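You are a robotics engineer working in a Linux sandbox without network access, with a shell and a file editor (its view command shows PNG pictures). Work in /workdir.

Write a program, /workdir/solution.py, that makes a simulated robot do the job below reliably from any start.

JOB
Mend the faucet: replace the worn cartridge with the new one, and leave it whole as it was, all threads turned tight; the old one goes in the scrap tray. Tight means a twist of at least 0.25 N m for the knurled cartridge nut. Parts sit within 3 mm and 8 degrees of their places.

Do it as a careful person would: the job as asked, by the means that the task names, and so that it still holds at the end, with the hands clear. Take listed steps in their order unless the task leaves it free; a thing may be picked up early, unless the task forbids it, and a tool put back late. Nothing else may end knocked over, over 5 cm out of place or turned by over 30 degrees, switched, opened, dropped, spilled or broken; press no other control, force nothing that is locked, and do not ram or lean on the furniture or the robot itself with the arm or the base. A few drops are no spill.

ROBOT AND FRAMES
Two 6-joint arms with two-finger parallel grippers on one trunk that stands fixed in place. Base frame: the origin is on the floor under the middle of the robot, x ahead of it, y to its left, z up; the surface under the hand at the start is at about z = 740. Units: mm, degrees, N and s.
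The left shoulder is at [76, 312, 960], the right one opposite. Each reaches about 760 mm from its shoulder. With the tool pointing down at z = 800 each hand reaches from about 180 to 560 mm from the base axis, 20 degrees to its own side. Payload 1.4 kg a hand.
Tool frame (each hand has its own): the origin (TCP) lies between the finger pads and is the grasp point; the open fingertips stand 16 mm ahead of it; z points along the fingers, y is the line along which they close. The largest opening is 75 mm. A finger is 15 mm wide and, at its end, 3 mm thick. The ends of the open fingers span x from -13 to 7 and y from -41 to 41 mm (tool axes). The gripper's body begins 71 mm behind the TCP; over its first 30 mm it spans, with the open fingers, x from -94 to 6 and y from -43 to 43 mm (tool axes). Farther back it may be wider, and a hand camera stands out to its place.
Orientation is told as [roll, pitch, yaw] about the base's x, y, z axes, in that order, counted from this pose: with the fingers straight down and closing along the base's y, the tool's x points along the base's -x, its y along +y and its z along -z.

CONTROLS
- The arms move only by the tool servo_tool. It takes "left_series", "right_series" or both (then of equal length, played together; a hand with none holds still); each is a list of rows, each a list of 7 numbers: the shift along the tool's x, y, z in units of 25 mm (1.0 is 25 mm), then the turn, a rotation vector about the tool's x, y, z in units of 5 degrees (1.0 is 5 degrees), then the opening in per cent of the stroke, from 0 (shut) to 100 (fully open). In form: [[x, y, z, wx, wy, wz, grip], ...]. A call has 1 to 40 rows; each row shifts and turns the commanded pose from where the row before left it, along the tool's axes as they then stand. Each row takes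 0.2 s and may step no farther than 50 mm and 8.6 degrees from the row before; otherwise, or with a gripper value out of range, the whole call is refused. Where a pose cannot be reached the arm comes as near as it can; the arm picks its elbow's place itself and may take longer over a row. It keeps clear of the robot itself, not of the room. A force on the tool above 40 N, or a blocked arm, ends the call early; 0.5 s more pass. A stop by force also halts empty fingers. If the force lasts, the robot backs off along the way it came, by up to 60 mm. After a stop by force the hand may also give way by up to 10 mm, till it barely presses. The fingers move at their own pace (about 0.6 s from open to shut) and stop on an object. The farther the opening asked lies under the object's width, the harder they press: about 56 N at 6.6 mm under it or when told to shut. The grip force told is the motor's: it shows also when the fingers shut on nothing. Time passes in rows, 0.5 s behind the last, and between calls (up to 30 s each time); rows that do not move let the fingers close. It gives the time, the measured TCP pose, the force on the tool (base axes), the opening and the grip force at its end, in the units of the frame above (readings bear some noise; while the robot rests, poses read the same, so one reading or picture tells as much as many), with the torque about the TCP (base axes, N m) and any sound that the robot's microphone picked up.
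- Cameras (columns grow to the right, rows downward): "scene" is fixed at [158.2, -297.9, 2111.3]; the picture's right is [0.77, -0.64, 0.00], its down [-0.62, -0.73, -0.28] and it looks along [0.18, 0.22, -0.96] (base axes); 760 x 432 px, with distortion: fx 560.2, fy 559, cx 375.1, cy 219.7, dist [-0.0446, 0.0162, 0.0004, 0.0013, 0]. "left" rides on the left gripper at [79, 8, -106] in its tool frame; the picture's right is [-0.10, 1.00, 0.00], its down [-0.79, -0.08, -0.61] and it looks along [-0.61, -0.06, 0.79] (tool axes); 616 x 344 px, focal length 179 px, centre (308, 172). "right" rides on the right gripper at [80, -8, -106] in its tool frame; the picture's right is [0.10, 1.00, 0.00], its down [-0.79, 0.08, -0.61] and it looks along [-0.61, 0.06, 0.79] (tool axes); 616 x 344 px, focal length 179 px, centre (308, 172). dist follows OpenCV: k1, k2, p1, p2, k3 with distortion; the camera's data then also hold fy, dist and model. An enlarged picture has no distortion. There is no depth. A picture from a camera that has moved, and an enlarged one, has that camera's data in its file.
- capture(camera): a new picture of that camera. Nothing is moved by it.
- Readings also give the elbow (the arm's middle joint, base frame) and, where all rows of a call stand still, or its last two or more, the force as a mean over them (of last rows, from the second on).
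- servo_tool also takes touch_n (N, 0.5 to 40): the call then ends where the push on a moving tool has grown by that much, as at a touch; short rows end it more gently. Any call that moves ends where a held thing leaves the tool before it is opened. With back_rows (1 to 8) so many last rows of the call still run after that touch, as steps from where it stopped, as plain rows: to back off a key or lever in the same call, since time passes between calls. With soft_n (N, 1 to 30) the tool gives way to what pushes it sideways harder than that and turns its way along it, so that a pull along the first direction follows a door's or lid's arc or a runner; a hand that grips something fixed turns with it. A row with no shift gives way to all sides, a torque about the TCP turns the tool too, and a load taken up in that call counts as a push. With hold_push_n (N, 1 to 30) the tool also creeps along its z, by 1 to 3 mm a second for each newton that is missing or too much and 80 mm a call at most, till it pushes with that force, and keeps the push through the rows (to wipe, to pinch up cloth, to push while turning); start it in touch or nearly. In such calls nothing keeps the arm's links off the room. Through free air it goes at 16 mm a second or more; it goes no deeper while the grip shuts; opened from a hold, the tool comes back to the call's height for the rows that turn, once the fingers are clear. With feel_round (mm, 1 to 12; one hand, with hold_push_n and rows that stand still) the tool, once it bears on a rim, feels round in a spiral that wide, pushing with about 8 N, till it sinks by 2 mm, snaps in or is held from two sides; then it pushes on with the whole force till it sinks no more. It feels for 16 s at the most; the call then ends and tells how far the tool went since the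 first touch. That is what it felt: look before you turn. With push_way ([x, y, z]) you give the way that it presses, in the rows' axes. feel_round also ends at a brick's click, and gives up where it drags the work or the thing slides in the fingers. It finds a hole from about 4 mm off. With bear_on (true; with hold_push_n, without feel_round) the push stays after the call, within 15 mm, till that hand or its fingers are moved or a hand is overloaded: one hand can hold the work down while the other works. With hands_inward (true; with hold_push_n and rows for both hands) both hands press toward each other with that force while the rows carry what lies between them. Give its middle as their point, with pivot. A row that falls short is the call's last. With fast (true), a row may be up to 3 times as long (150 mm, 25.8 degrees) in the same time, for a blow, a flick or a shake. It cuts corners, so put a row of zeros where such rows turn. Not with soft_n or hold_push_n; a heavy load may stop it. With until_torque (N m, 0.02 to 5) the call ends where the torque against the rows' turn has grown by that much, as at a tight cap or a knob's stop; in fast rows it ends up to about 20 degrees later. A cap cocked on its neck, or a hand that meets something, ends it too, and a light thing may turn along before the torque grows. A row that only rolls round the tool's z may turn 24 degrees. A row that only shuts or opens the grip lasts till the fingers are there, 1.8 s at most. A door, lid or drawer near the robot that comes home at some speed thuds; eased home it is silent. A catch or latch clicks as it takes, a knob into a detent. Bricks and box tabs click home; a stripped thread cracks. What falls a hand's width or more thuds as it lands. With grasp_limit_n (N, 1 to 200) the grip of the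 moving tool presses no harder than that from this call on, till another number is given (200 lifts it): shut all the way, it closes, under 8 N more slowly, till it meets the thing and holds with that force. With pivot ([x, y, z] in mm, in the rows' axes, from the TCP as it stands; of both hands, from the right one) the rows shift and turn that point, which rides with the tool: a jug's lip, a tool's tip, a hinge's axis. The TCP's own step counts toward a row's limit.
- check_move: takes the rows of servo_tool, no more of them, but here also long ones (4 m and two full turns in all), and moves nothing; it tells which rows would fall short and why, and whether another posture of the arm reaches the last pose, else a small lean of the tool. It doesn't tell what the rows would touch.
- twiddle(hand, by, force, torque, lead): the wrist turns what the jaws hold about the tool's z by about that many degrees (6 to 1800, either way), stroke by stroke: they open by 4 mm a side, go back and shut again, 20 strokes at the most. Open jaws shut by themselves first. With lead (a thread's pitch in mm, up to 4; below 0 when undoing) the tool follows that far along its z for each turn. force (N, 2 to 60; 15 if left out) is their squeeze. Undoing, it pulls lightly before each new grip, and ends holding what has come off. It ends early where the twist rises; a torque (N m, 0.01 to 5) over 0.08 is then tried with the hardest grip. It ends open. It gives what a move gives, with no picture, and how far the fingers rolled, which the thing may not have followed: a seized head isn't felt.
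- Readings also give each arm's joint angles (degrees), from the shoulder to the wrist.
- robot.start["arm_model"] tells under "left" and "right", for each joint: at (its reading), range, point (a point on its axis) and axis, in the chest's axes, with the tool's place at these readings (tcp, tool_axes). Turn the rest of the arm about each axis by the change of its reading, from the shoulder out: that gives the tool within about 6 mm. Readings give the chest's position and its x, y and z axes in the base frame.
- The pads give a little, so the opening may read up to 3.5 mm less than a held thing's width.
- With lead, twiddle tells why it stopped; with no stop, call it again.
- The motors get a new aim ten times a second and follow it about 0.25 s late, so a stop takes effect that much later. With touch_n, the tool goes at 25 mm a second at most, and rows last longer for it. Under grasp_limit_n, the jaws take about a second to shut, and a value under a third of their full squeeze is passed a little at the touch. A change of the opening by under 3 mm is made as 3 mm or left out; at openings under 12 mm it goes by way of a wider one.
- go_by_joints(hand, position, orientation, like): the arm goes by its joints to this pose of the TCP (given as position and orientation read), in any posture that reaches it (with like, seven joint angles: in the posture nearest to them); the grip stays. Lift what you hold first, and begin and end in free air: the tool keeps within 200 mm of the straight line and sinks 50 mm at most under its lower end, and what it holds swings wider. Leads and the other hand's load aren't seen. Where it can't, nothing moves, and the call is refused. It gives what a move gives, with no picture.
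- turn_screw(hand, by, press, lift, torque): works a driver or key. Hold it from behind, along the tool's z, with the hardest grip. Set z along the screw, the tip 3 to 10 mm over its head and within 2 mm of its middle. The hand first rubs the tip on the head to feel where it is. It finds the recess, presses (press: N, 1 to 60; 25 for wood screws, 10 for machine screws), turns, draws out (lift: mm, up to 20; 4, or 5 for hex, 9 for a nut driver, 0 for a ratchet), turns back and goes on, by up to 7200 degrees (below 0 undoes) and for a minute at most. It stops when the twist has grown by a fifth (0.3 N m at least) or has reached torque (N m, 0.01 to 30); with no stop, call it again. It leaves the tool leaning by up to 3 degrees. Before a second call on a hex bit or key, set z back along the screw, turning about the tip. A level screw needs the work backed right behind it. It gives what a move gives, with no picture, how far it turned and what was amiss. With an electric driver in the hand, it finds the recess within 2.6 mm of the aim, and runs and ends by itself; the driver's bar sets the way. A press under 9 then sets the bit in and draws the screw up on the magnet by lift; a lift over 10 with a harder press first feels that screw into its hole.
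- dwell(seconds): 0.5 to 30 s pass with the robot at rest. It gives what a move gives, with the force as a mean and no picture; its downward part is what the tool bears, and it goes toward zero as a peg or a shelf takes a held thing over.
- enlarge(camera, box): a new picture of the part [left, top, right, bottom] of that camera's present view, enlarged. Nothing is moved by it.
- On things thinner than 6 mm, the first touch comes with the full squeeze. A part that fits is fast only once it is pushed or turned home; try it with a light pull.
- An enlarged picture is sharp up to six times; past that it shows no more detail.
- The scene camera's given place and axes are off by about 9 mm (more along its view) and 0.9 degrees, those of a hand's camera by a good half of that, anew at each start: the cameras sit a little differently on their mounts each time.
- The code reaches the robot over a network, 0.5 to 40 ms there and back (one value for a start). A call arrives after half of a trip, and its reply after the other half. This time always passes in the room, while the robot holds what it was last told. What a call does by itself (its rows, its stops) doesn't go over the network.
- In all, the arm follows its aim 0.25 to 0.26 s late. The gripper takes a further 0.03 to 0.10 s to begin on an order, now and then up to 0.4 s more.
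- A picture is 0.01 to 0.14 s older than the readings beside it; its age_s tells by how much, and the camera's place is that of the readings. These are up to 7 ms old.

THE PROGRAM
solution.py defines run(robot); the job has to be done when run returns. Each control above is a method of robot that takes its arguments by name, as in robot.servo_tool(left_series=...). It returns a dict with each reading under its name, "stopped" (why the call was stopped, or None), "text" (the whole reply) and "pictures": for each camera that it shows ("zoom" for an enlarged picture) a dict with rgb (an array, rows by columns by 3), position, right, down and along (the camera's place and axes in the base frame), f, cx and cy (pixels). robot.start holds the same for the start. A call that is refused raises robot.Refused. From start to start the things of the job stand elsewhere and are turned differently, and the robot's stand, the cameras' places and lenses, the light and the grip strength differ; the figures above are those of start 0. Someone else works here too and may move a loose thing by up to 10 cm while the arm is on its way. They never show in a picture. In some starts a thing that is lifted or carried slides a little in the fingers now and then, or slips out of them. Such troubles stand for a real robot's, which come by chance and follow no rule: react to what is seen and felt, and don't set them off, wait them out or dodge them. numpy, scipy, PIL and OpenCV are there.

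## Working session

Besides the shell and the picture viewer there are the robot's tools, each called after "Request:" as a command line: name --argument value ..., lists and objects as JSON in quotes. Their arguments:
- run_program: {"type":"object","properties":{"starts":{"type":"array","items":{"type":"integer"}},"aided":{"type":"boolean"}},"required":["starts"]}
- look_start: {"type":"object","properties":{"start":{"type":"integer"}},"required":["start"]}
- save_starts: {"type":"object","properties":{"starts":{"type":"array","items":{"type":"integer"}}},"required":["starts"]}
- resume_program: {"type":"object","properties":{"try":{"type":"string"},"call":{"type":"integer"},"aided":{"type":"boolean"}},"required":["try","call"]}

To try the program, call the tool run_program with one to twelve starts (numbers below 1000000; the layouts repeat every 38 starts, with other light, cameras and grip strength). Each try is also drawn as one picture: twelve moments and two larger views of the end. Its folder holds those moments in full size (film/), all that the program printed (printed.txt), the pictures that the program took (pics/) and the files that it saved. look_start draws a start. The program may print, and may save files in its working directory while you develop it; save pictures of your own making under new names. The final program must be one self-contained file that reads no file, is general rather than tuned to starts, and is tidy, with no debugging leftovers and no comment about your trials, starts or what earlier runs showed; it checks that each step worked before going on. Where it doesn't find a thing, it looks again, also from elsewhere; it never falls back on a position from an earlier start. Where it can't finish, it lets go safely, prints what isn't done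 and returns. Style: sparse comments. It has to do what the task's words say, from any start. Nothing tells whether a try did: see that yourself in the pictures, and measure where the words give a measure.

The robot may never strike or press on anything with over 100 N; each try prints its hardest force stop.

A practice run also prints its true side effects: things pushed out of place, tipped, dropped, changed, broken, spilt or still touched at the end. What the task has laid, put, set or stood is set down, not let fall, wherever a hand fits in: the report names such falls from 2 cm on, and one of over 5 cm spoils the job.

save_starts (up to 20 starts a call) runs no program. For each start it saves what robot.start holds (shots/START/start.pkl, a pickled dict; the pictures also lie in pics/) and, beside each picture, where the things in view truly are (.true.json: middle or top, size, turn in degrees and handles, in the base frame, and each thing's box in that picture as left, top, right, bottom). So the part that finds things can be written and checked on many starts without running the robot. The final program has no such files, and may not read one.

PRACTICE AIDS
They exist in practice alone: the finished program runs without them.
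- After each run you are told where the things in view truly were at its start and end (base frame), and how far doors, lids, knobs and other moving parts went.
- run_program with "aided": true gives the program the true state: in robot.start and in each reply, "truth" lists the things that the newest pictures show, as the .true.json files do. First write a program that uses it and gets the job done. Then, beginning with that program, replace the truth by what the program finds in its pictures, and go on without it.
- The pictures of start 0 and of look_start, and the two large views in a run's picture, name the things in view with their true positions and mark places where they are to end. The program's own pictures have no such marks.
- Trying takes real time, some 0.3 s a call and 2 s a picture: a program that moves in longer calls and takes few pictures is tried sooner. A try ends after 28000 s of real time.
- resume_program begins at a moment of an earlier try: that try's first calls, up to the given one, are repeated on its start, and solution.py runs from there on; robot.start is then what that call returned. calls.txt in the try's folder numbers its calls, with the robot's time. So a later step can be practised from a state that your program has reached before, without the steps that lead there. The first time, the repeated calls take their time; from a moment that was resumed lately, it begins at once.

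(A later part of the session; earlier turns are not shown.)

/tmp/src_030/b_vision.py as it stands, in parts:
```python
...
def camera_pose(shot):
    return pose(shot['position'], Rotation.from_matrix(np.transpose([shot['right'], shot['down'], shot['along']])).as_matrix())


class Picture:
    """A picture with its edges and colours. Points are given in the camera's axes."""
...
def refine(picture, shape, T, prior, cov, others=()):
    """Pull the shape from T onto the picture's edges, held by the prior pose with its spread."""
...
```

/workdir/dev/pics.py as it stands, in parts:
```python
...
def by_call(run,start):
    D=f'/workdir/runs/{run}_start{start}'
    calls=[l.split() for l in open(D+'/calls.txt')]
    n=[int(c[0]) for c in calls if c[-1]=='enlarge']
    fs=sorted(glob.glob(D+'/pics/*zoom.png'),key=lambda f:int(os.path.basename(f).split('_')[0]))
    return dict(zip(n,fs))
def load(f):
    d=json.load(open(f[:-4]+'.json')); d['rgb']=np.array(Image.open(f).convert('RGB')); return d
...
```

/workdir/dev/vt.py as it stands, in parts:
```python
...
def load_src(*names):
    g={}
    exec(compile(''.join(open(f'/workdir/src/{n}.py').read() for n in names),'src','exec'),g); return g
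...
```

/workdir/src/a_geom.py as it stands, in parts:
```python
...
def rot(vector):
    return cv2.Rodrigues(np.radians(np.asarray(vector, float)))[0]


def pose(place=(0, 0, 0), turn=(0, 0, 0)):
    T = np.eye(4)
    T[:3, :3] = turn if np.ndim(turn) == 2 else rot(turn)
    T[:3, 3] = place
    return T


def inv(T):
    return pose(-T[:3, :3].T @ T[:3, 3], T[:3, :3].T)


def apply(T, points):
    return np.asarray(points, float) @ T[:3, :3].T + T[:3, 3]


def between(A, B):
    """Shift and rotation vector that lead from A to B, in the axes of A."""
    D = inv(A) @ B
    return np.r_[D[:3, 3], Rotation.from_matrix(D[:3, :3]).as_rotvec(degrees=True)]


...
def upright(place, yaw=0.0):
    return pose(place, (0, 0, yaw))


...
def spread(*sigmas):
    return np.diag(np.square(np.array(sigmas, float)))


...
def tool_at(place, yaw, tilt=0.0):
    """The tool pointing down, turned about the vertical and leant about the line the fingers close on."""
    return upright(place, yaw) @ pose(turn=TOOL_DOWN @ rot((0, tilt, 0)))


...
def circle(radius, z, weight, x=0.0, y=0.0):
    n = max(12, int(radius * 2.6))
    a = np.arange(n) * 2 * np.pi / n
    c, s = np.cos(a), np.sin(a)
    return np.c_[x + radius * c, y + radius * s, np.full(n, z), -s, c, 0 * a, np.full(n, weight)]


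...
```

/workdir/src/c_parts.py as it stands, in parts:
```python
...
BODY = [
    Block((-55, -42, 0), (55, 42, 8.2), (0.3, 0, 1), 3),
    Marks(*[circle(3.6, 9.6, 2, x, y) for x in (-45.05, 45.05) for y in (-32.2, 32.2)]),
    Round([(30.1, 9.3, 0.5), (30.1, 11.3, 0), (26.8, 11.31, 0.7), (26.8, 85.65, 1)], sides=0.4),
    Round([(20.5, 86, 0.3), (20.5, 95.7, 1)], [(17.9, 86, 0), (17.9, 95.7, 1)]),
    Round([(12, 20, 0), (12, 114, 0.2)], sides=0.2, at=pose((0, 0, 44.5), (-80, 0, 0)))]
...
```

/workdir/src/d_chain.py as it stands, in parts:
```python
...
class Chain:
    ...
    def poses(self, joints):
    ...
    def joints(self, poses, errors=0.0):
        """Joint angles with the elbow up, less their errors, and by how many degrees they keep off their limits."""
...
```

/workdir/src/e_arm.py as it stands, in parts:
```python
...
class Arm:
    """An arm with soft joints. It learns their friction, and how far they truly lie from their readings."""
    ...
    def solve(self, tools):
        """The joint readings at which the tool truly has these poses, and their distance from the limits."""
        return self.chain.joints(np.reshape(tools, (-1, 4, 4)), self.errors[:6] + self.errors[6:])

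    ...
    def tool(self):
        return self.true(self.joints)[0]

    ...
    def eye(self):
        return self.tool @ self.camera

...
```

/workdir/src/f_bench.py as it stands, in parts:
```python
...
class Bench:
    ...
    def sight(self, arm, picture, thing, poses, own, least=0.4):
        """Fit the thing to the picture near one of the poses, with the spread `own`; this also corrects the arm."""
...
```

```bash
cd /workdir && cat /tmp/smoke.py | head -50; ls dev; ls shots | head -50 | tr '\n' ' '
```

```text
import pickle,os,numpy as np
os.chdir('/tmp')
g={}; exec(open('/workdir/solution.py').read(),g)
class R: 
    start=pickle.load(open('/workdir/shots/10/start.pkl','rb')); Refused=KeyError
m=g['Mender'](R); up=g['upright']
m.clutter[:]=740
import time
for xy in (525,130),(525,330),(425,330),(475,130),(425,180):
    m.faucet.put(up((*xy,740),0)); m.tray.put(up((500,-250,740),0)); m.new.put(up((520,-60,740),30))
    print(xy, m.stroke(m.arms[0]))
    for p in m.lever,m.dome,m.ring,m.nut,m.worn:
        t=time.time(); a,gr,st=m.plan(p,m.spots(p)); print('  ',p.name,a.side,g['_tp'](p.T@gr),st is not None,round(time.time()-t,1),end='')
    print()
for yaw in range(0,360,45):
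    m.new.put(up((520,20,740),yaw)@m.new.resting((90,0,0)))
    try: t=time.time(); a,gr,st=m.plan(m.new,m.spots(m.new)); print(yaw,m.new.flat,a.side,g['_tp'](m.new.T@gr),st is not None,round(time.time()-t,1))
    except Exception as e: print(yaw,e)
base0.py
build.sh
cal1.py
cal2.py
cal3.py
dims.py
ed.py
hooks.py
kin.py
lg.sh
model_p.py
mont.py
mv.py
pics.py
vt.py
0 1 10 11 12 13 14 15 16 17 18 19 2 3 4 5 6 7 8 9 
```

```bash
cd /workdir && cat dev/vt.py | head -30; ls runs/032_start8 | head; ls runs/032_start8/pics | head -8; cat runs/032_start8/pics/$(ls runs/032_start8/pics | grep zoom.json | head -1) | head -c 700; cat shots/8/pics/000_scene.true.json | head -c 1500
```

```text
import sys,json,glob,os,pickle,time
import numpy as np, cv2
from PIL import Image
np.set_printoptions(precision=2,suppress=True,linewidth=200)
def load_src(*names):
    g={}
    exec(compile(''.join(open(f'/workdir/src/{n}.py').read() for n in names),'src','exec'),g); return g
def shot(run,n):
    f=glob.glob(f'/workdir/runs/{run}*/pics/{n:03d}_*.png')[0]
    d=json.load(open(f[:-4]+'.json')); d['rgb']=np.array(Image.open(f).convert('RGB')); return d
def campose(d):
    T=np.eye(4); T[:3,:3]=np.array([d['right'],d['down'],d['along']]).T
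    u,_,v=np.linalg.svd(T[:3,:3]); T[:3,:3]=u@v; T[:3,3]=d['position']; return T
def draw(pic,items,k=2,text=''):
    im=cv2.resize(pic.rgb.astype(np.uint8),None,fx=k,fy=k,interpolation=cv2.INTER_CUBIC)
    cols=[(255,0,255),(0,255,255),(255,255,0),(255,128,0)]
    for i,u in enumerate(items):
        for p in u: cv2.circle(im,(int(((p[0]+.5)*k-.5)*16),int(((p[1]+.5)*k-.5)*16)),int(10*k),cols[i%4],-1,cv2.LINE_AA,4)
    cv2.putText(im,text,(4,16),cv2.FONT_HERSHEY_SIMPLEX,0.5,(255,255,0),1,cv2.LINE_AA)
    return im
def sheet(ims,cols=2,out='/tmp/m.png'):
    h=max(i.shape[0] for i in ims); w=max(i.shape[1] for i in ims)
    W=np.zeros((h*((len(ims)+cols-1)//cols),w*cols,3),np.uint8)
    for k,i in enumerate(ims): W[k//cols*h:k//cols*h+i.shape[0],k%cols*w:k%cols*w+i.shape[1]]=i
    Image.fromarray(W).save(out)
calls.txt
dbg.pkl
film
film.png
log.txt
pics
printed.txt
solution.py
000_left.json
000_left.png
000_right.json
000_right.png
000_scene.json
000_scene.png
003_zoom.json
003_zoom.png
{"position": [188.4, 450.8, 1120.0], "right": [0.1004, 0.9949, 0.0029], "down": [0.7857, -0.0811, 0.6133], "along": [0.6105, -0.0593, -0.7898], "f": 545.6, "cx": 302.7, "cy": 176.1, "age_s": 0.032}{"time_s": 0.0, "things": [{"name": "new cartridge", "centre": [566.0, 22.0, 778.0], "size": [35.0, 38.0, 76.0], "yaw": 76.0, "tilt": 0, "foot_top_z": [740.0, 816.0], "box": [461, 178, 481, 201]}, {"name": "heat limit ring", "centre": [475.0, 180.0, 848.0], "size": [32.0, 32.0, 11.0], "yaw": -180.0, "tilt": 0, "foot_top_z": [843.0, 854.0], "box": [379, 150, 397, 157]}, {"name": "faucet lever", "centre": [475.0, 216.0, 872.0], "size": [30.0, 101.0, 24.0], "yaw": -180.0, "tilt": 3, "foot_top_z": [858.0, 887.0], "box": [353, 112, 399, 157]}, {"name": "faucet dome", "centre": [475.0, 180.0, 842.0], "size":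 [53.0, 53.0, 32.0], "yaw": -180.0, "tilt": 0, "foot_top_z": [826.0, 858.0], "box": [373, 143, 402, 168]}, {"name": "scrap tray", "top": [423.0, -181.0, 744.0], "size": [120.0, 90.0], "yaw": 138.0}, {"name": "scrap tray", "centre": [423.0, -181.0, 751.0], "size": [130.0, 100.0, 22.0], "yaw": 138.0, "tilt": 0, "foot_top_z": [740.0, 762.0], "box": [463, 282, 536, 336]}, {"name": "cup cover", "centre": [290.0, -10.0, 749.0], "size": [140.0, 53.0, 18.0], "yaw": -86.0, "tilt": 0, "foot_top_z": [740.0, 758.0], "box": [353, 264, 424, 330]}, {"name": "bleach cup", "centre": [230.0, 190.0, 756.0], "size": [56.0, 53.0, 32.0], "yaw": -82.0, "tilt": 0, "foot_top_z": [740.0, 772.0], "box": [276, 226, 316, 265]}, {"name": "leaflet", "centre": [750.0, -49.0, 873.0], "size": [420.0, 193.0, 265.0], "yaw": -100.0, "tilt": 0, "foot_top_z": [740.0, 1005.0], "box": [455, -3, 714, 261]}]}
```

```bash
mkdir -p /tmp/w && cd /workdir && cat > dev/sightings.py <<'EOF'
import sys; sys.path.insert(0,'/workdir/dev')
from pics import *
g=load_src('a_geom','b_vision','c_parts','d_chain','e_arm','f_bench'); globals().update({k:v for k,v in g.items() if k[0]!='_'})
FA={0:(525,130),1:(425,330),2:(525,330),3:(475,180),4:(525,130),5:(425,230),6:(425,230),7:(525,230),8:(475,180),9:(475,180),10:(525,130),11:(525,230),12:(525,180),13:(475,130),14:(525,180),15:(425,280),16:(475,280),17:(475,280),18:(475,330),19:(425,180)}
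out={}
for run,starts in (('032',(0,1,3,4,5,6,8,10,11,13,14,18)),('030',(2,7,9,15))):
  for s in starts:
    class R: start=pickle.load(open(f'/workdir/shots/{s}/start.pkl','rb'))
    arm=Arm(R,'left'); nominal=arm.camera.copy()
    dbg=pickle.load(open(f'/workdir/runs/{run}_start{s}/dbg.pkl','rb')); files=by_call(run,s)
    cam=inv([d for d in dbg['draw'] if d[1]=='fingers'][0][4])
    log={int(l[1:5]):l for l in open(f'/workdir/runs/{run}_start{s}/log.txt') if ' sight l faucet True' in l}
    rows=[]
    for call,tag,score,px,T,prior,cov in dbg['draw']:
        if tag!='faucet' or call not in log: continue
        shot=load(files[call]); pic=Picture(shot)
        reading=camera_pose(shot)@inv(nominal); q=arm.chain.joints(reading[None])[0][0]
        # keep only the edges that the run's own fit had in view
        mask=np.ones(pic.rgb.shape[:2],np.uint8)
        for u in px: cv2.circle(mask,(int(u[0]),int(u[1])),9,0,-1)
        wide=spread(6,6,6,3,3,3); pic.covered=mask
        fit=refine(pic,BODY,T,T,wide); fit=refine(pic,BODY,fit.T,fit.T,wide)
        rows.append(dict(call=call,q=q,T=fit.T,cov=fit.cov,match=fit.match,score=score,T0=T))
    out[s]=dict(rows=rows,cam=cam,true=upright((*FA[s],740),0))
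    print(s,len(rows),np.median([r['match'] for r in rows]),between(rows[0]['T0'],rows[0]['T']),rows[0]['match'],flush=True)
pickle.dump(out,open('/tmp/w/sight.pkl','wb'))
EOF
python3 dev/sightings.py
```

```text
0 70 0.5627996257734644 [ 0.79 -0.71 -1.77 -0.41 -0.43  0.04] 0.5039972659308294
1 45 0.5533159186129741 [ 0.73  0.12 -0.81 -0.14 -1.22  0.14] 0.5025832115342509
3 36 0.561325883556937 [ 1.17 -1.23 -3.71 -0.72 -0.37  0.65] 0.4782552079925167
4 46 0.5252683482250236 [ 0.71 -0.87 -1.84 -0.01 -0.2   0.48] 0.46412323140989337
5 39 0.5150200261453619 [ 0.42 -0.28 -2.55 -1.05  0.07 -0.11] 0.39129007942768357
6 41 0.5269838699902843 [ 0.14 -0.09 -0.07  0.65 -0.86  0.47] 0.4827322225873953
8 17 0.5440338424269509 [ 1.59 -2.33 -7.71 -0.44  1.5  -0.11] 0.49849416157499293
10 38 0.5541486893660346 [ 0.93 -0.32 -2.31 -0.36 -0.13  0.05] 0.5374360953599385
11 49 0.5568632536904572 [ 3.08 -0.33 -3.3   0.01 -1.96  0.4 ] 0.5054100429395885
13 47 0.5616049572140359 [ 0.9  -0.93 -2.75 -0.4   0.43  0.08] 0.5213687997832791
14 39 0.5419640318510451 [ 0.75 -0.49 -2.25 -0.2   0.13  0.01] 0.5091810326527497
18 52 0.5352196127117539 [ 1.08 -1.2  -2.93 -0.21 -0.15  0.24] 0.5020966211780721
2 51 0.5478638563584924 [ 1.73 -0.21 -3.82 -0.83 -0.51  0.1 ] 0.4945386904063512
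7 41 0.5568990901917757 [ 1.08 -0.42 -1.88 -0.3  -0.73  0.23] 0.5389697253480646
9 43 0.527474869989719 [ 0.14 -1.5  -6.18 -0.23  0.92  0.7 ] 0.4255601936050034
15 41 0.5651169224552001 [-0.04 -0.2  -1.89  3.4   1.18  0.04] 0.4853424822608798
```

```bash
cd /workdir && cat > dev/batch.py <<'EOF'
import sys; sys.path.insert(0,'/workdir/dev')
from pics import *
from scipy.optimize import least_squares
g=load_src('a_geom','b_vision','c_parts','d_chain','e_arm','f_bench'); globals().update({k:v for k,v in g.items() if k[0]!='_'})
D=pickle.load(open('/tmp/w/sight.pkl','rb')); E=[]
for s,d in D.items():
    class R: start=pickle.load(open(f'/workdir/shots/{s}/start.pkl','rb'))
    ch=Arm(R,'left').chain; rows=d['rows']; Q=np.array([r['q'] for r in rows])
    def res(e,raw=False):
        P=ch.poses(Q+e[:6]); out=[]
        for T,r in zip(P,rows):
            w=between(inv(T@d['cam'])@d['true'],r['T'])
            out.append(w if raw else np.linalg.solve(np.linalg.cholesky(r['cov']+spread(1,1,1,.3,.3,.3)),w))
        return np.array(out) if raw else np.r_[np.ravel(out),e/4]
    f=least_squares(res,np.zeros(6),loss='soft_l1'); W=res(f.x,True); E.append(f.x); d['e']=f.x
    print(s,f.x,'rms',np.sqrt((W**2).mean(0)),'first',W[0])
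E=np.array(E); print(E.mean(0),E.std(0)); print(np.corrcoef(E.T))
pickle.dump(D,open('/tmp/w/sight.pkl','wb'))
EOF
python3 dev/batch.py
```

```text
0 [ 0.54  3.43 -6.05  5.08  2.02 -0.79] rms [1.48 1.88 0.73 0.38 0.27 0.18] first [ 2.93 -2.83  1.52 -0.13 -0.3   0.1 ]
1 [-0.4   2.91 -4.08  4.6  -1.99 -1.27] rms [0.83 2.03 1.56 0.28 0.23 0.21] first [ 2.32  0.46  1.8  -0.04 -0.66  0.61]
3 [-0.32  1.04 -1.93  1.99 -0.42 -1.27] rms [0.83 1.87 1.03 0.38 0.31 0.18] first [ 1.35 -3.74 -0.73 -0.75 -0.17 -0.01]
4 [ 0.63 -1.22  1.83 -1.48  1.74  0.83] rms [1.14 1.44 1.1  1.21 0.35 0.28] first [-0.56 -3.2  -2.67 -0.16 -0.04 -0.11]
5 [ 0.14 -0.09 -0.44  0.59  0.09 -2.12] rms [0.86 1.42 0.71 0.49 0.45 0.24] first [-1.59 -0.42 -0.86 -0.91  0.33  0.02]
6 [ 0.1   1.05 -1.9   2.21  0.52 -1.4 ] rms [0.82 1.31 1.23 0.35 0.39 0.22] first [ 0.72 -1.5   2.95  1.16 -0.91  0.26]
8 [ 0.43 -5.48  8.48 -7.79  1.32  7.34] rms [5.23 1.5  4.44 0.66 0.5  0.3 ] first [-3.28 -2.06 -9.69 -1.   -0.13 -0.28]
10 [-1.31 -1.45  2.37 -1.12 -2.69  1.85] rms [1.06 1.03 1.03 0.87 0.39 0.24] first [ 0.21  0.23 -2.02  0.04  0.17 -0.12]
11 [-1.03  5.75 -9.34  9.19 -1.19  3.04] rms [1.82 2.98 1.21 0.37 0.36 0.19] first [ 1.42 -4.51 -0.95 -0.25 -1.17 -0.06]
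13 [-0.07  0.11 -0.4   0.75  0.35  1.73] rms [0.97 1.23 0.77 0.34 0.36 0.22] first [ 0.88 -2.21 -0.35 -0.32  0.26 -0.22]
14 [-0.36  1.47 -2.66  2.54 -0.42  0.79] rms [0.8  1.86 1.11 0.37 0.32 0.26] first [ 1.17 -3.14  0.74 -0.14  0.28 -0.09]
18 [-0.3   0.5  -1.19  1.45 -0.98 -0.94] rms [1.4  1.36 0.85 0.32 0.39 0.26] first [ 4.02 -3.33  0.16 -0.37 -0.56  0.13]
2 [-0.49  0.8  -1.85  1.86 -1.    2.  ] rms [1.11 1.43 1.02 0.5  0.34 0.28] first [ 3.91 -2.18  0.23 -0.65 -0.78 -0.07]
7 [ 0.35  2.7  -4.79  4.79  1.27  3.22] rms [1.21 1.44 1.15 0.67 0.24 0.26] first [ 2.5  -3.56  2.15 -0.24 -0.3   0.08]
9 [ 0.72 -2.4   3.48 -3.47  0.86 -1.31] rms [0.87 1.12 1.41 0.68 0.43 0.34] first [ 0.4  -3.29 -3.19 -0.73 -0.21  0.02]
15 [-0.61  0.65 -1.24  1.83 -1.76 -2.65] rms [0.49 1.43 0.7  0.68 0.39 0.27] first [-1.02 -3.61  0.15  3.32  1.16 -0.13]
[-0.12  0.61 -1.23  1.44 -0.14  0.57] [0.57 2.5  3.98 3.73 1.35 2.5 ]
[[ 1.   -0.34  0.32 -0.39  0.91 -0.  ]
 [-0.34  1.   -1.    1.   -0.21 -0.28]
 [ 0.32 -1.    1.   -0.99  0.17  0.28]
 [-0.39  1.   -0.99  1.   -0.25 -0.28]
 [ 0.91 -0.21  0.17 -0.25  1.    0.21]
 [-0.   -0.28  0.28 -0.28  0.21  1.  ]]
```

```bash
cd /workdir && cat > dev/batch2.py <<'EOF'
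import sys; sys.path.insert(0,'/workdir/dev')
from pics import *
from scipy.optimize import least_squares
g=load_src('a_geom','b_vision','c_parts','d_chain','e_arm','f_bench'); globals().update({k:v for k,v in g.items() if k[0]!='_'})
D=pickle.load(open('/tmp/w/sight.pkl','rb'))
def A(ch,Q,e): return ch.poses(Q+e)
def B(ch,Q,e): return pose(e[:3])@ch.poses(Q)@pose(turn=e[3:6])
def C(ch,Q,e):
    P=ch.poses(Q); P[:,:3,:3]=rot(e[3:6])@P[:,:3,:3]; P[:,:3,3]+=e[:3]; return P
def Dm(ch,Q,e):
    P=ch.poses(Q); P[:,:3,:3]=ch.poses(Q+np.r_[0,0,0,e[3:6]])[:,:3,:3]; P[:,:3,3]+=e[:3]; return P
def E(ch,Q,e): return pose(e[:3])@ch.poses(Q+np.r_[0,0,0,e[3:6]])
def F(ch,Q,e): return pose(e[6:9])@ch.poses(Q+e[:6])
def G(ch,Q,e): return Dm(ch,Q,e)@pose(e[6:9])
for name,model,n in ('A',A,6),('B',B,6),('C',C,6),('D',Dm,6),('E',E,6),('F',F,9),('G',G,9):
  print(name); tot=[]
  for s,d in D.items():
    class R: start=pickle.load(open(f'/workdir/shots/{s}/start.pkl','rb'))
    ch=Arm(R,'left').chain; rows=d['rows']; Q=np.array([r['q'] for r in rows])
    L=[np.linalg.inv(np.linalg.cholesky(r['cov']+spread(1,1,1,.3,.3,.3))) for r in rows]
    def res(e,raw=False):
        W=[between(inv(T@d['cam'])@d['true'],r['T']) for T,r in zip(model(ch,Q,e),rows)]
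        return np.array(W) if raw else np.r_[np.ravel([l@w for l,w in zip(L,W)]),e/10]
    f=least_squares(res,np.zeros(n),loss='soft_l1'); W=res(f.x,True); tot.append(np.r_[np.sqrt((W**2).mean(0)),f.cost/len(rows)])
    if name in sys.argv[1:] or s in (8,11): print('  ',s,f.x,'rms',tot[-1])
  print('  mean',np.mean(tot,0))
EOF
python3 dev/batch2.py
```

```text
A
   8 [ 0.43 -5.5   8.52 -7.81  1.32  7.35] rms [5.23 1.5  4.44 0.66 0.5  0.3  5.92]
   11 [-1.03  5.77 -9.36  9.21 -1.19  3.05] rms [1.83 2.98 1.21 0.37 0.36 0.19 3.56]
  mean [1.31 1.58 1.25 0.53 0.36 0.24 2.54]
B
   8 [11.06 -0.04  2.06  1.21 -0.55 -6.88] rms [ 5.72  1.64  3.68  1.19  4.99  0.33 20.41]
   11 [-16.09   6.07  -4.74   0.01   1.05  -3.82] rms [ 3.33  2.25  1.45  0.49  5.86  0.29 20.04]
  mean [2.02 1.84 1.31 1.02 1.73 0.27 7.19]
C
   8 [-3.39 -0.69  2.89 -0.21 -5.16  6.95] rms [6.78 3.53 3.74 0.67 0.77 0.29 9.03]
   11 [-0.1   4.87 -3.78 -0.69  5.8   4.04] rms [3.2  4.49 1.54 0.62 0.39 0.21 5.88]
  mean [1.85 2.1  1.31 0.58 0.4  0.27 3.38]
D
   8 [-3.   -0.73  2.88 -4.9   1.36  6.95] rms [6.15 2.13 3.73 0.65 0.51 0.31 7.21]
   11 [-0.16  5.45 -3.88  5.82 -1.25  4.1 ] rms [2.66 3.39 1.54 0.38 0.34 0.19 4.58]
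  mean [1.68 1.75 1.31 0.53 0.35 0.24 2.91]
E
   8 [-21.67   2.75   3.7   -4.85   1.31   6.89] rms [4.29 1.37 3.38 0.65 0.51 0.3  3.85]
   11 [22.33  5.99 -2.9   5.82 -1.19  4.05] rms [1.01 1.97 0.95 0.37 0.34 0.19 2.21]
  mean [1.1  1.41 1.09 0.53 0.35 0.25 2.18]
F
   8 [ -0.23  -0.38  -0.34  -4.17   1.29   6.68 -21.52   0.86  -0.53] rms [4.22 1.32 3.43 0.64 0.51 0.3  3.79]
   11 [-0.59 -0.1   0.02  5.88 -1.2   3.49 22.01  1.55 -3.57] rms [0.97 1.93 0.95 0.37 0.33 0.19 2.16]
  mean [0.96 1.34 1.12 0.53 0.34 0.24 2.07]
G
   8 [-0.96  0.65 -3.55 -4.9   1.39  6.91 -0.02 -5.21 -6.42] rms [4.12 1.02 3.73 0.65 0.51 0.3  3.62]
   11 [-2.2   7.57 -4.07  5.8  -1.18  4.07  3.39 -2.54 -0.54] rms [0.52 1.21 1.59 0.37 0.34 0.19 1.89]
  mean [0.79 1.05 1.3  0.53 0.35 0.24 1.92]
```

```bash
cd /workdir && cat > dev/batch3.py <<'EOF'
import sys; sys.path.insert(0,'/workdir/dev')
from pics import *
from scipy.optimize import least_squares
g=load_src('a_geom','b_vision','c_parts','d_chain','e_arm','f_bench'); globals().update({k:v for k,v in g.items() if k[0]!='_'})
D=pickle.load(open('/tmp/w/sight.pkl','rb'))
def H(P0):
  def m(ch,Q,e):
    P=ch.poses(Q); W=ch.poses(Q+np.r_[0,0,0,e[3:6]]); p=np.r_[P0,1]
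    W[:,:3,3]+=(P@p-W@p)[:,:3]+e[:3]; return W
  return m
def E(ch,Q,e): return pose(e[:3])@ch.poses(Q+np.r_[0,0,0,e[3:6]])
class R: start=pickle.load(open(f'/workdir/shots/0/start.pkl','rb'))
ch=Arm(R,'left').chain; print(apply(inv(ch.tool),ch.points), ch.axes@ch.tool[:3,:3])
for name,model,n in [('E',E,6)]+[(p,H(p),6) for p in ((-44,0,0),(-44,0,-40),(-44,0,40),(-30,0,0))]:
  print(name); tot=[]; EE=[]
  for s,d in D.items():
    class R: start=pickle.load(open(f'/workdir/shots/{s}/start.pkl','rb'))
    ch=Arm(R,'left').chain; rows=d['rows']; Q=np.array([r['q'] for r in rows])
    L=[np.linalg.inv(np.linalg.cholesky(r['cov']+spread(1,1,1,.3,.3,.3))) for r in rows]
    def res(e,raw=False):
        W=[between(inv(T@d['cam'])@d['true'],r['T']) for T,r in zip(model(ch,Q,e),rows)]
        return np.array(W) if raw else np.r_[np.ravel([l@w for l,w in zip(L,W)]),e/10]
    f=least_squares(res,np.zeros(n),loss='soft_l1'); W=res(f.x,True); tot.append(np.r_[np.sqrt((W**2).mean(0)),f.cost/len(rows)]); EE.append(f.x)
    if name in ('E',(-44,0,0)): print('  ',s,f.x,'rms',tot[-1])
  print('  mean',np.mean(tot,0),'e',np.mean(EE,0),np.std(EE,0))
EOF
python3 dev/batch3.py
```

```text
[[ 185.68 -184.23   92.01]
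 [ 169.99 -171.29   51.28]
 [ 153.3  -154.57 -211.63]
 [ -43.48    0.59 -240.24]
 [ -75.05   24.45 -166.32]
 [ -44.03    0.01 -130.93]] [[-0.   -0.01  1.  ]
 [ 0.62  0.79  0.01]
 [ 0.62  0.79  0.01]
 [ 0.62  0.79  0.01]
 [-0.79  0.62  0.  ]
 [ 0.   -0.   -1.  ]]
E
   0 [ 8.87 -7.24 -0.92  2.58  2.03 -1.3 ] rms [1.08 1.63 0.78 0.37 0.24 0.19 1.76]
   1 [13.37  4.51 -0.73  3.5  -2.01 -0.87] rms [0.64 1.5  0.93 0.28 0.22 0.21 1.53]
   3 [ 5.11  0.98  0.84  1.16 -0.37 -0.96] rms [0.86 1.73 1.1  0.38 0.32 0.19 2.16]
   4 [-5.35 -3.57  1.63 -0.88  1.62  0.27] rms [1.48 1.45 0.85 1.25 0.35 0.29 3.27]
   5 [ 0.77 -0.89  2.43  0.15  0.06 -2.25] rms [0.83 1.36 0.73 0.49 0.46 0.24 2.23]
   6 [ 5.35 -1.06  1.39  1.39  0.44 -1.48] rms [0.92 1.13 1.09 0.36 0.38 0.23 1.94]
   8 [-21.67   2.75   3.7   -4.85   1.31   6.89] rms [4.29 1.37 3.38 0.65 0.51 0.3  3.85]
   10 [-0.9  12.24  0.77 -0.23 -2.42  3.01] rms [1.01 0.84 0.75 0.77 0.4  0.23 1.96]
   11 [22.33  5.99 -2.9   5.82 -1.19  4.05] rms [1.01 1.97 0.95 0.37 0.34 0.19 2.21]
   13 [1.21 0.3  0.91 0.54 0.34 1.8 ] rms [0.93 1.18 0.77 0.34 0.35 0.22 1.7 ]
   14 [ 5.49  1.51  0.21  1.41 -0.37  1.13] rms [0.8  1.77 1.11 0.36 0.31 0.26 2.22]
   18 [ 2.35  3.02  1.67  0.82 -1.07 -0.65] rms [1.14 1.3  0.82 0.32 0.36 0.26 1.86]
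   2 [ 2.89  4.46  1.86  0.89 -0.99  2.48] rms [0.86 1.39 1.01 0.5  0.34 0.27 1.98]
   7 [ 9.09 -3.74  0.18  2.75  1.28  2.91] rms [0.69 1.44 1.26 0.67 0.23 0.26 2.16]
   9 [-10.3   -2.86   2.54  -2.37   0.84  -1.99] rms [0.6  1.22 1.14 0.67 0.43 0.33 2.33]
   15 [ 3.86  4.    1.17  1.3  -1.75 -2.07] rms [0.54 1.2  0.7  0.69 0.39 0.27 1.78]
  mean [1.1  1.41 1.09 0.53 0.35 0.25 2.18] e [ 2.66  1.28  0.92  0.87 -0.14  0.69] [9.51 4.51 1.51 2.33 1.31 2.55]
(-44, 0, 0)
   0 [ 0.07  1.3  -1.37  2.57  2.02 -1.32] rms [0.89 1.77 1.16 0.37 0.24 0.18 1.89]
   1 [-0.31 -3.   -1.68  3.51 -1.98 -0.86] rms [0.93 2.04 1.38 0.28 0.22 0.21 2.07]
   3 [ 0.11  1.1   0.72  1.14 -0.4  -0.96] rms [0.9  1.9  1.05 0.38 0.32 0.19 2.29]
   4 [-0.16 -0.32  1.95 -0.82  1.6   0.25] rms [1.48 1.5  1.41 1.25 0.36 0.28 3.59]
   5 [ 0.09 -0.62  2.43  0.12  0.06 -2.25] rms [0.82 1.39 0.73 0.49 0.45 0.24 2.25]
   6 [-0.17  1.24  1.42  1.39  0.45 -1.48] rms [0.83 1.27 1.14 0.36 0.38 0.22 2.  ]
   8 [-1.19  0.52  3.78 -4.84  1.35  6.88] rms [4.31 1.29 3.77 0.65 0.51 0.3  4.15]
   10 [-2.51  5.35  0.93 -0.23 -2.39  3.02] rms [1.26 0.85 1.05 0.76 0.4  0.23 2.14]
   11 [-2.19  5.19 -4.35  5.81 -1.23  4.06] rms [1.03 3.35 0.89 0.38 0.34 0.19 3.11]
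   13 [-0.59  2.    0.81  0.52  0.34  1.79] rms [0.9  1.24 0.8  0.34 0.35 0.22 1.73]
   14 [-0.57  1.83 -0.1   1.38 -0.4   1.13] rms [0.81 1.92 1.26 0.37 0.32 0.26 2.4 ]
   18 [-0.74 -0.33  1.31  0.82 -1.05 -0.65] rms [1.3  1.35 0.82 0.32 0.36 0.26 1.98]
   2 [-0.54  1.16  1.7   0.86 -1.    2.48] rms [0.94 1.48 1.11 0.5  0.34 0.27 2.13]
   7 [-2.03  0.85 -0.27  2.75  1.29  2.89] rms [0.59 1.49 1.35 0.68 0.23 0.26 2.25]
   9 [-0.2  -3.12  2.53 -2.42  0.86 -2.  ] rms [0.62 1.11 1.27 0.67 0.43 0.33 2.31]
   15 [-1.63 -1.12  0.98  1.27 -1.77 -2.05] rms [0.5  1.6  0.73 0.69 0.39 0.26 1.96]
  mean [1.13 1.6  1.25 0.53 0.35 0.24 2.39] e [-0.78  0.75  0.67  0.86 -0.14  0.68] [0.84 2.25 1.88 2.33 1.31 2.55]
(-44, 0, -40)
  mean [1.12 1.55 1.2  0.53 0.35 0.25 2.33] e [-0.23  0.88  0.72  0.87 -0.14  0.68] [1.63 2.44 1.82 2.33 1.31 2.55]
(-44, 0, 40)
  mean [1.14 1.65 1.3  0.53 0.35 0.24 2.46] e [-1.33  0.63  0.63  0.86 -0.14  0.68] [2.02 2.43 1.93 2.32 1.31 2.55]
(-30, 0, 0)
  mean [1.18 1.6  1.21 0.53 0.35 0.24 2.42] e [-0.8   0.7   0.71  0.86 -0.13  0.69] [0.82 2.2  1.84 2.34 1.32 2.58]
```

```bash
cd /workdir && cat > /tmp/w/reg.py <<'EOF'
import numpy as np
np.set_printoptions(precision=2,suppress=True)
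E=np.array([[8.87,-7.24,-0.92,2.58,2.03,-1.3],[13.37,4.51,-0.73,3.5,-2.01,-0.87],[5.11,0.98,0.84,1.16,-0.37,-0.96],[-5.35,-3.57,1.63,-0.88,1.62,0.27],[0.77,-0.89,2.43,0.15,0.06,-2.25],[5.35,-1.06,1.39,1.39,0.44,-1.48],[-21.67,2.75,3.7,-4.85,1.31,6.89],[-0.9,12.24,0.77,-0.23,-2.42,3.01],[22.33,5.99,-2.9,5.82,-1.19,4.05],[1.21,0.3,0.91,0.54,0.34,1.8],[5.49,1.51,0.21,1.41,-0.37,1.13],[2.35,3.02,1.67,0.82,-1.07,-0.65],[2.89,4.46,1.86,0.89,-0.99,2.48],[9.09,-3.74,0.18,2.75,1.28,2.91],[-10.3,-2.86,2.54,-2.37,0.84,-1.99],[3.86,4.,1.17,1.3,-1.75,-2.07]])
X=np.c_[E[:,3:],np.ones(len(E))]
c=np.linalg.lstsq(X,E[:,:3],rcond=None)[0]; print(c.T,(E[:,:3]-X@c).std(0))
EOF
python3 /tmp/w/reg.py; cat > /tmp/w/k.py <<'EOF'
import sys; sys.path.insert(0,'/workdir/dev')
from pics import *
g=load_src('a_geom','b_vision','c_parts','d_chain','e_arm','f_bench'); globals().update({k:v for k,v in g.items() if k[0]!='_'})
class R: start=pickle.load(open(f'/workdir/shots/0/start.pkl','rb'))
for side,y in ('left',312),('right',-312):
  ch=Arm(R,side).chain
  q=ch.joints(tool_at((450,y,850),0)[None])[0][0]; print(side,q)
  print(np.array([(ch.poses(np.array([q]))-ch.poses(np.array([q+e*.01])))[0,:3,3]*100 for e in np.eye(6)]).T)
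EOF
python3 /tmp/w/k.py
```

```text
[[ 3.99 -0.29 -0.12 -0.79]
 [-0.37 -3.28  0.68  0.68]
 [-0.62 -0.08 -0.11  1.53]] [0.58 0.75 0.57]
left [-1.56 40.63 79.31 60.05 89.99 -1.56]
[[-0.21  1.92  5.42  4.19  0.08 -0.  ]
 [ 6.81  0.05  0.15  0.11 -2.9   0.77]
 [ 0.    6.46  3.46 -0.77 -0.02  0.  ]]
right [-1.61 40.62 79.31 60.07 90.01 -1.6 ]
[[-0.21  1.92  5.42  4.19  0.08  0.  ]
 [-6.81 -0.05 -0.15 -0.12  2.9  -0.77]
 [ 0.    6.46  3.46 -0.77 -0.02 -0.  ]]
```

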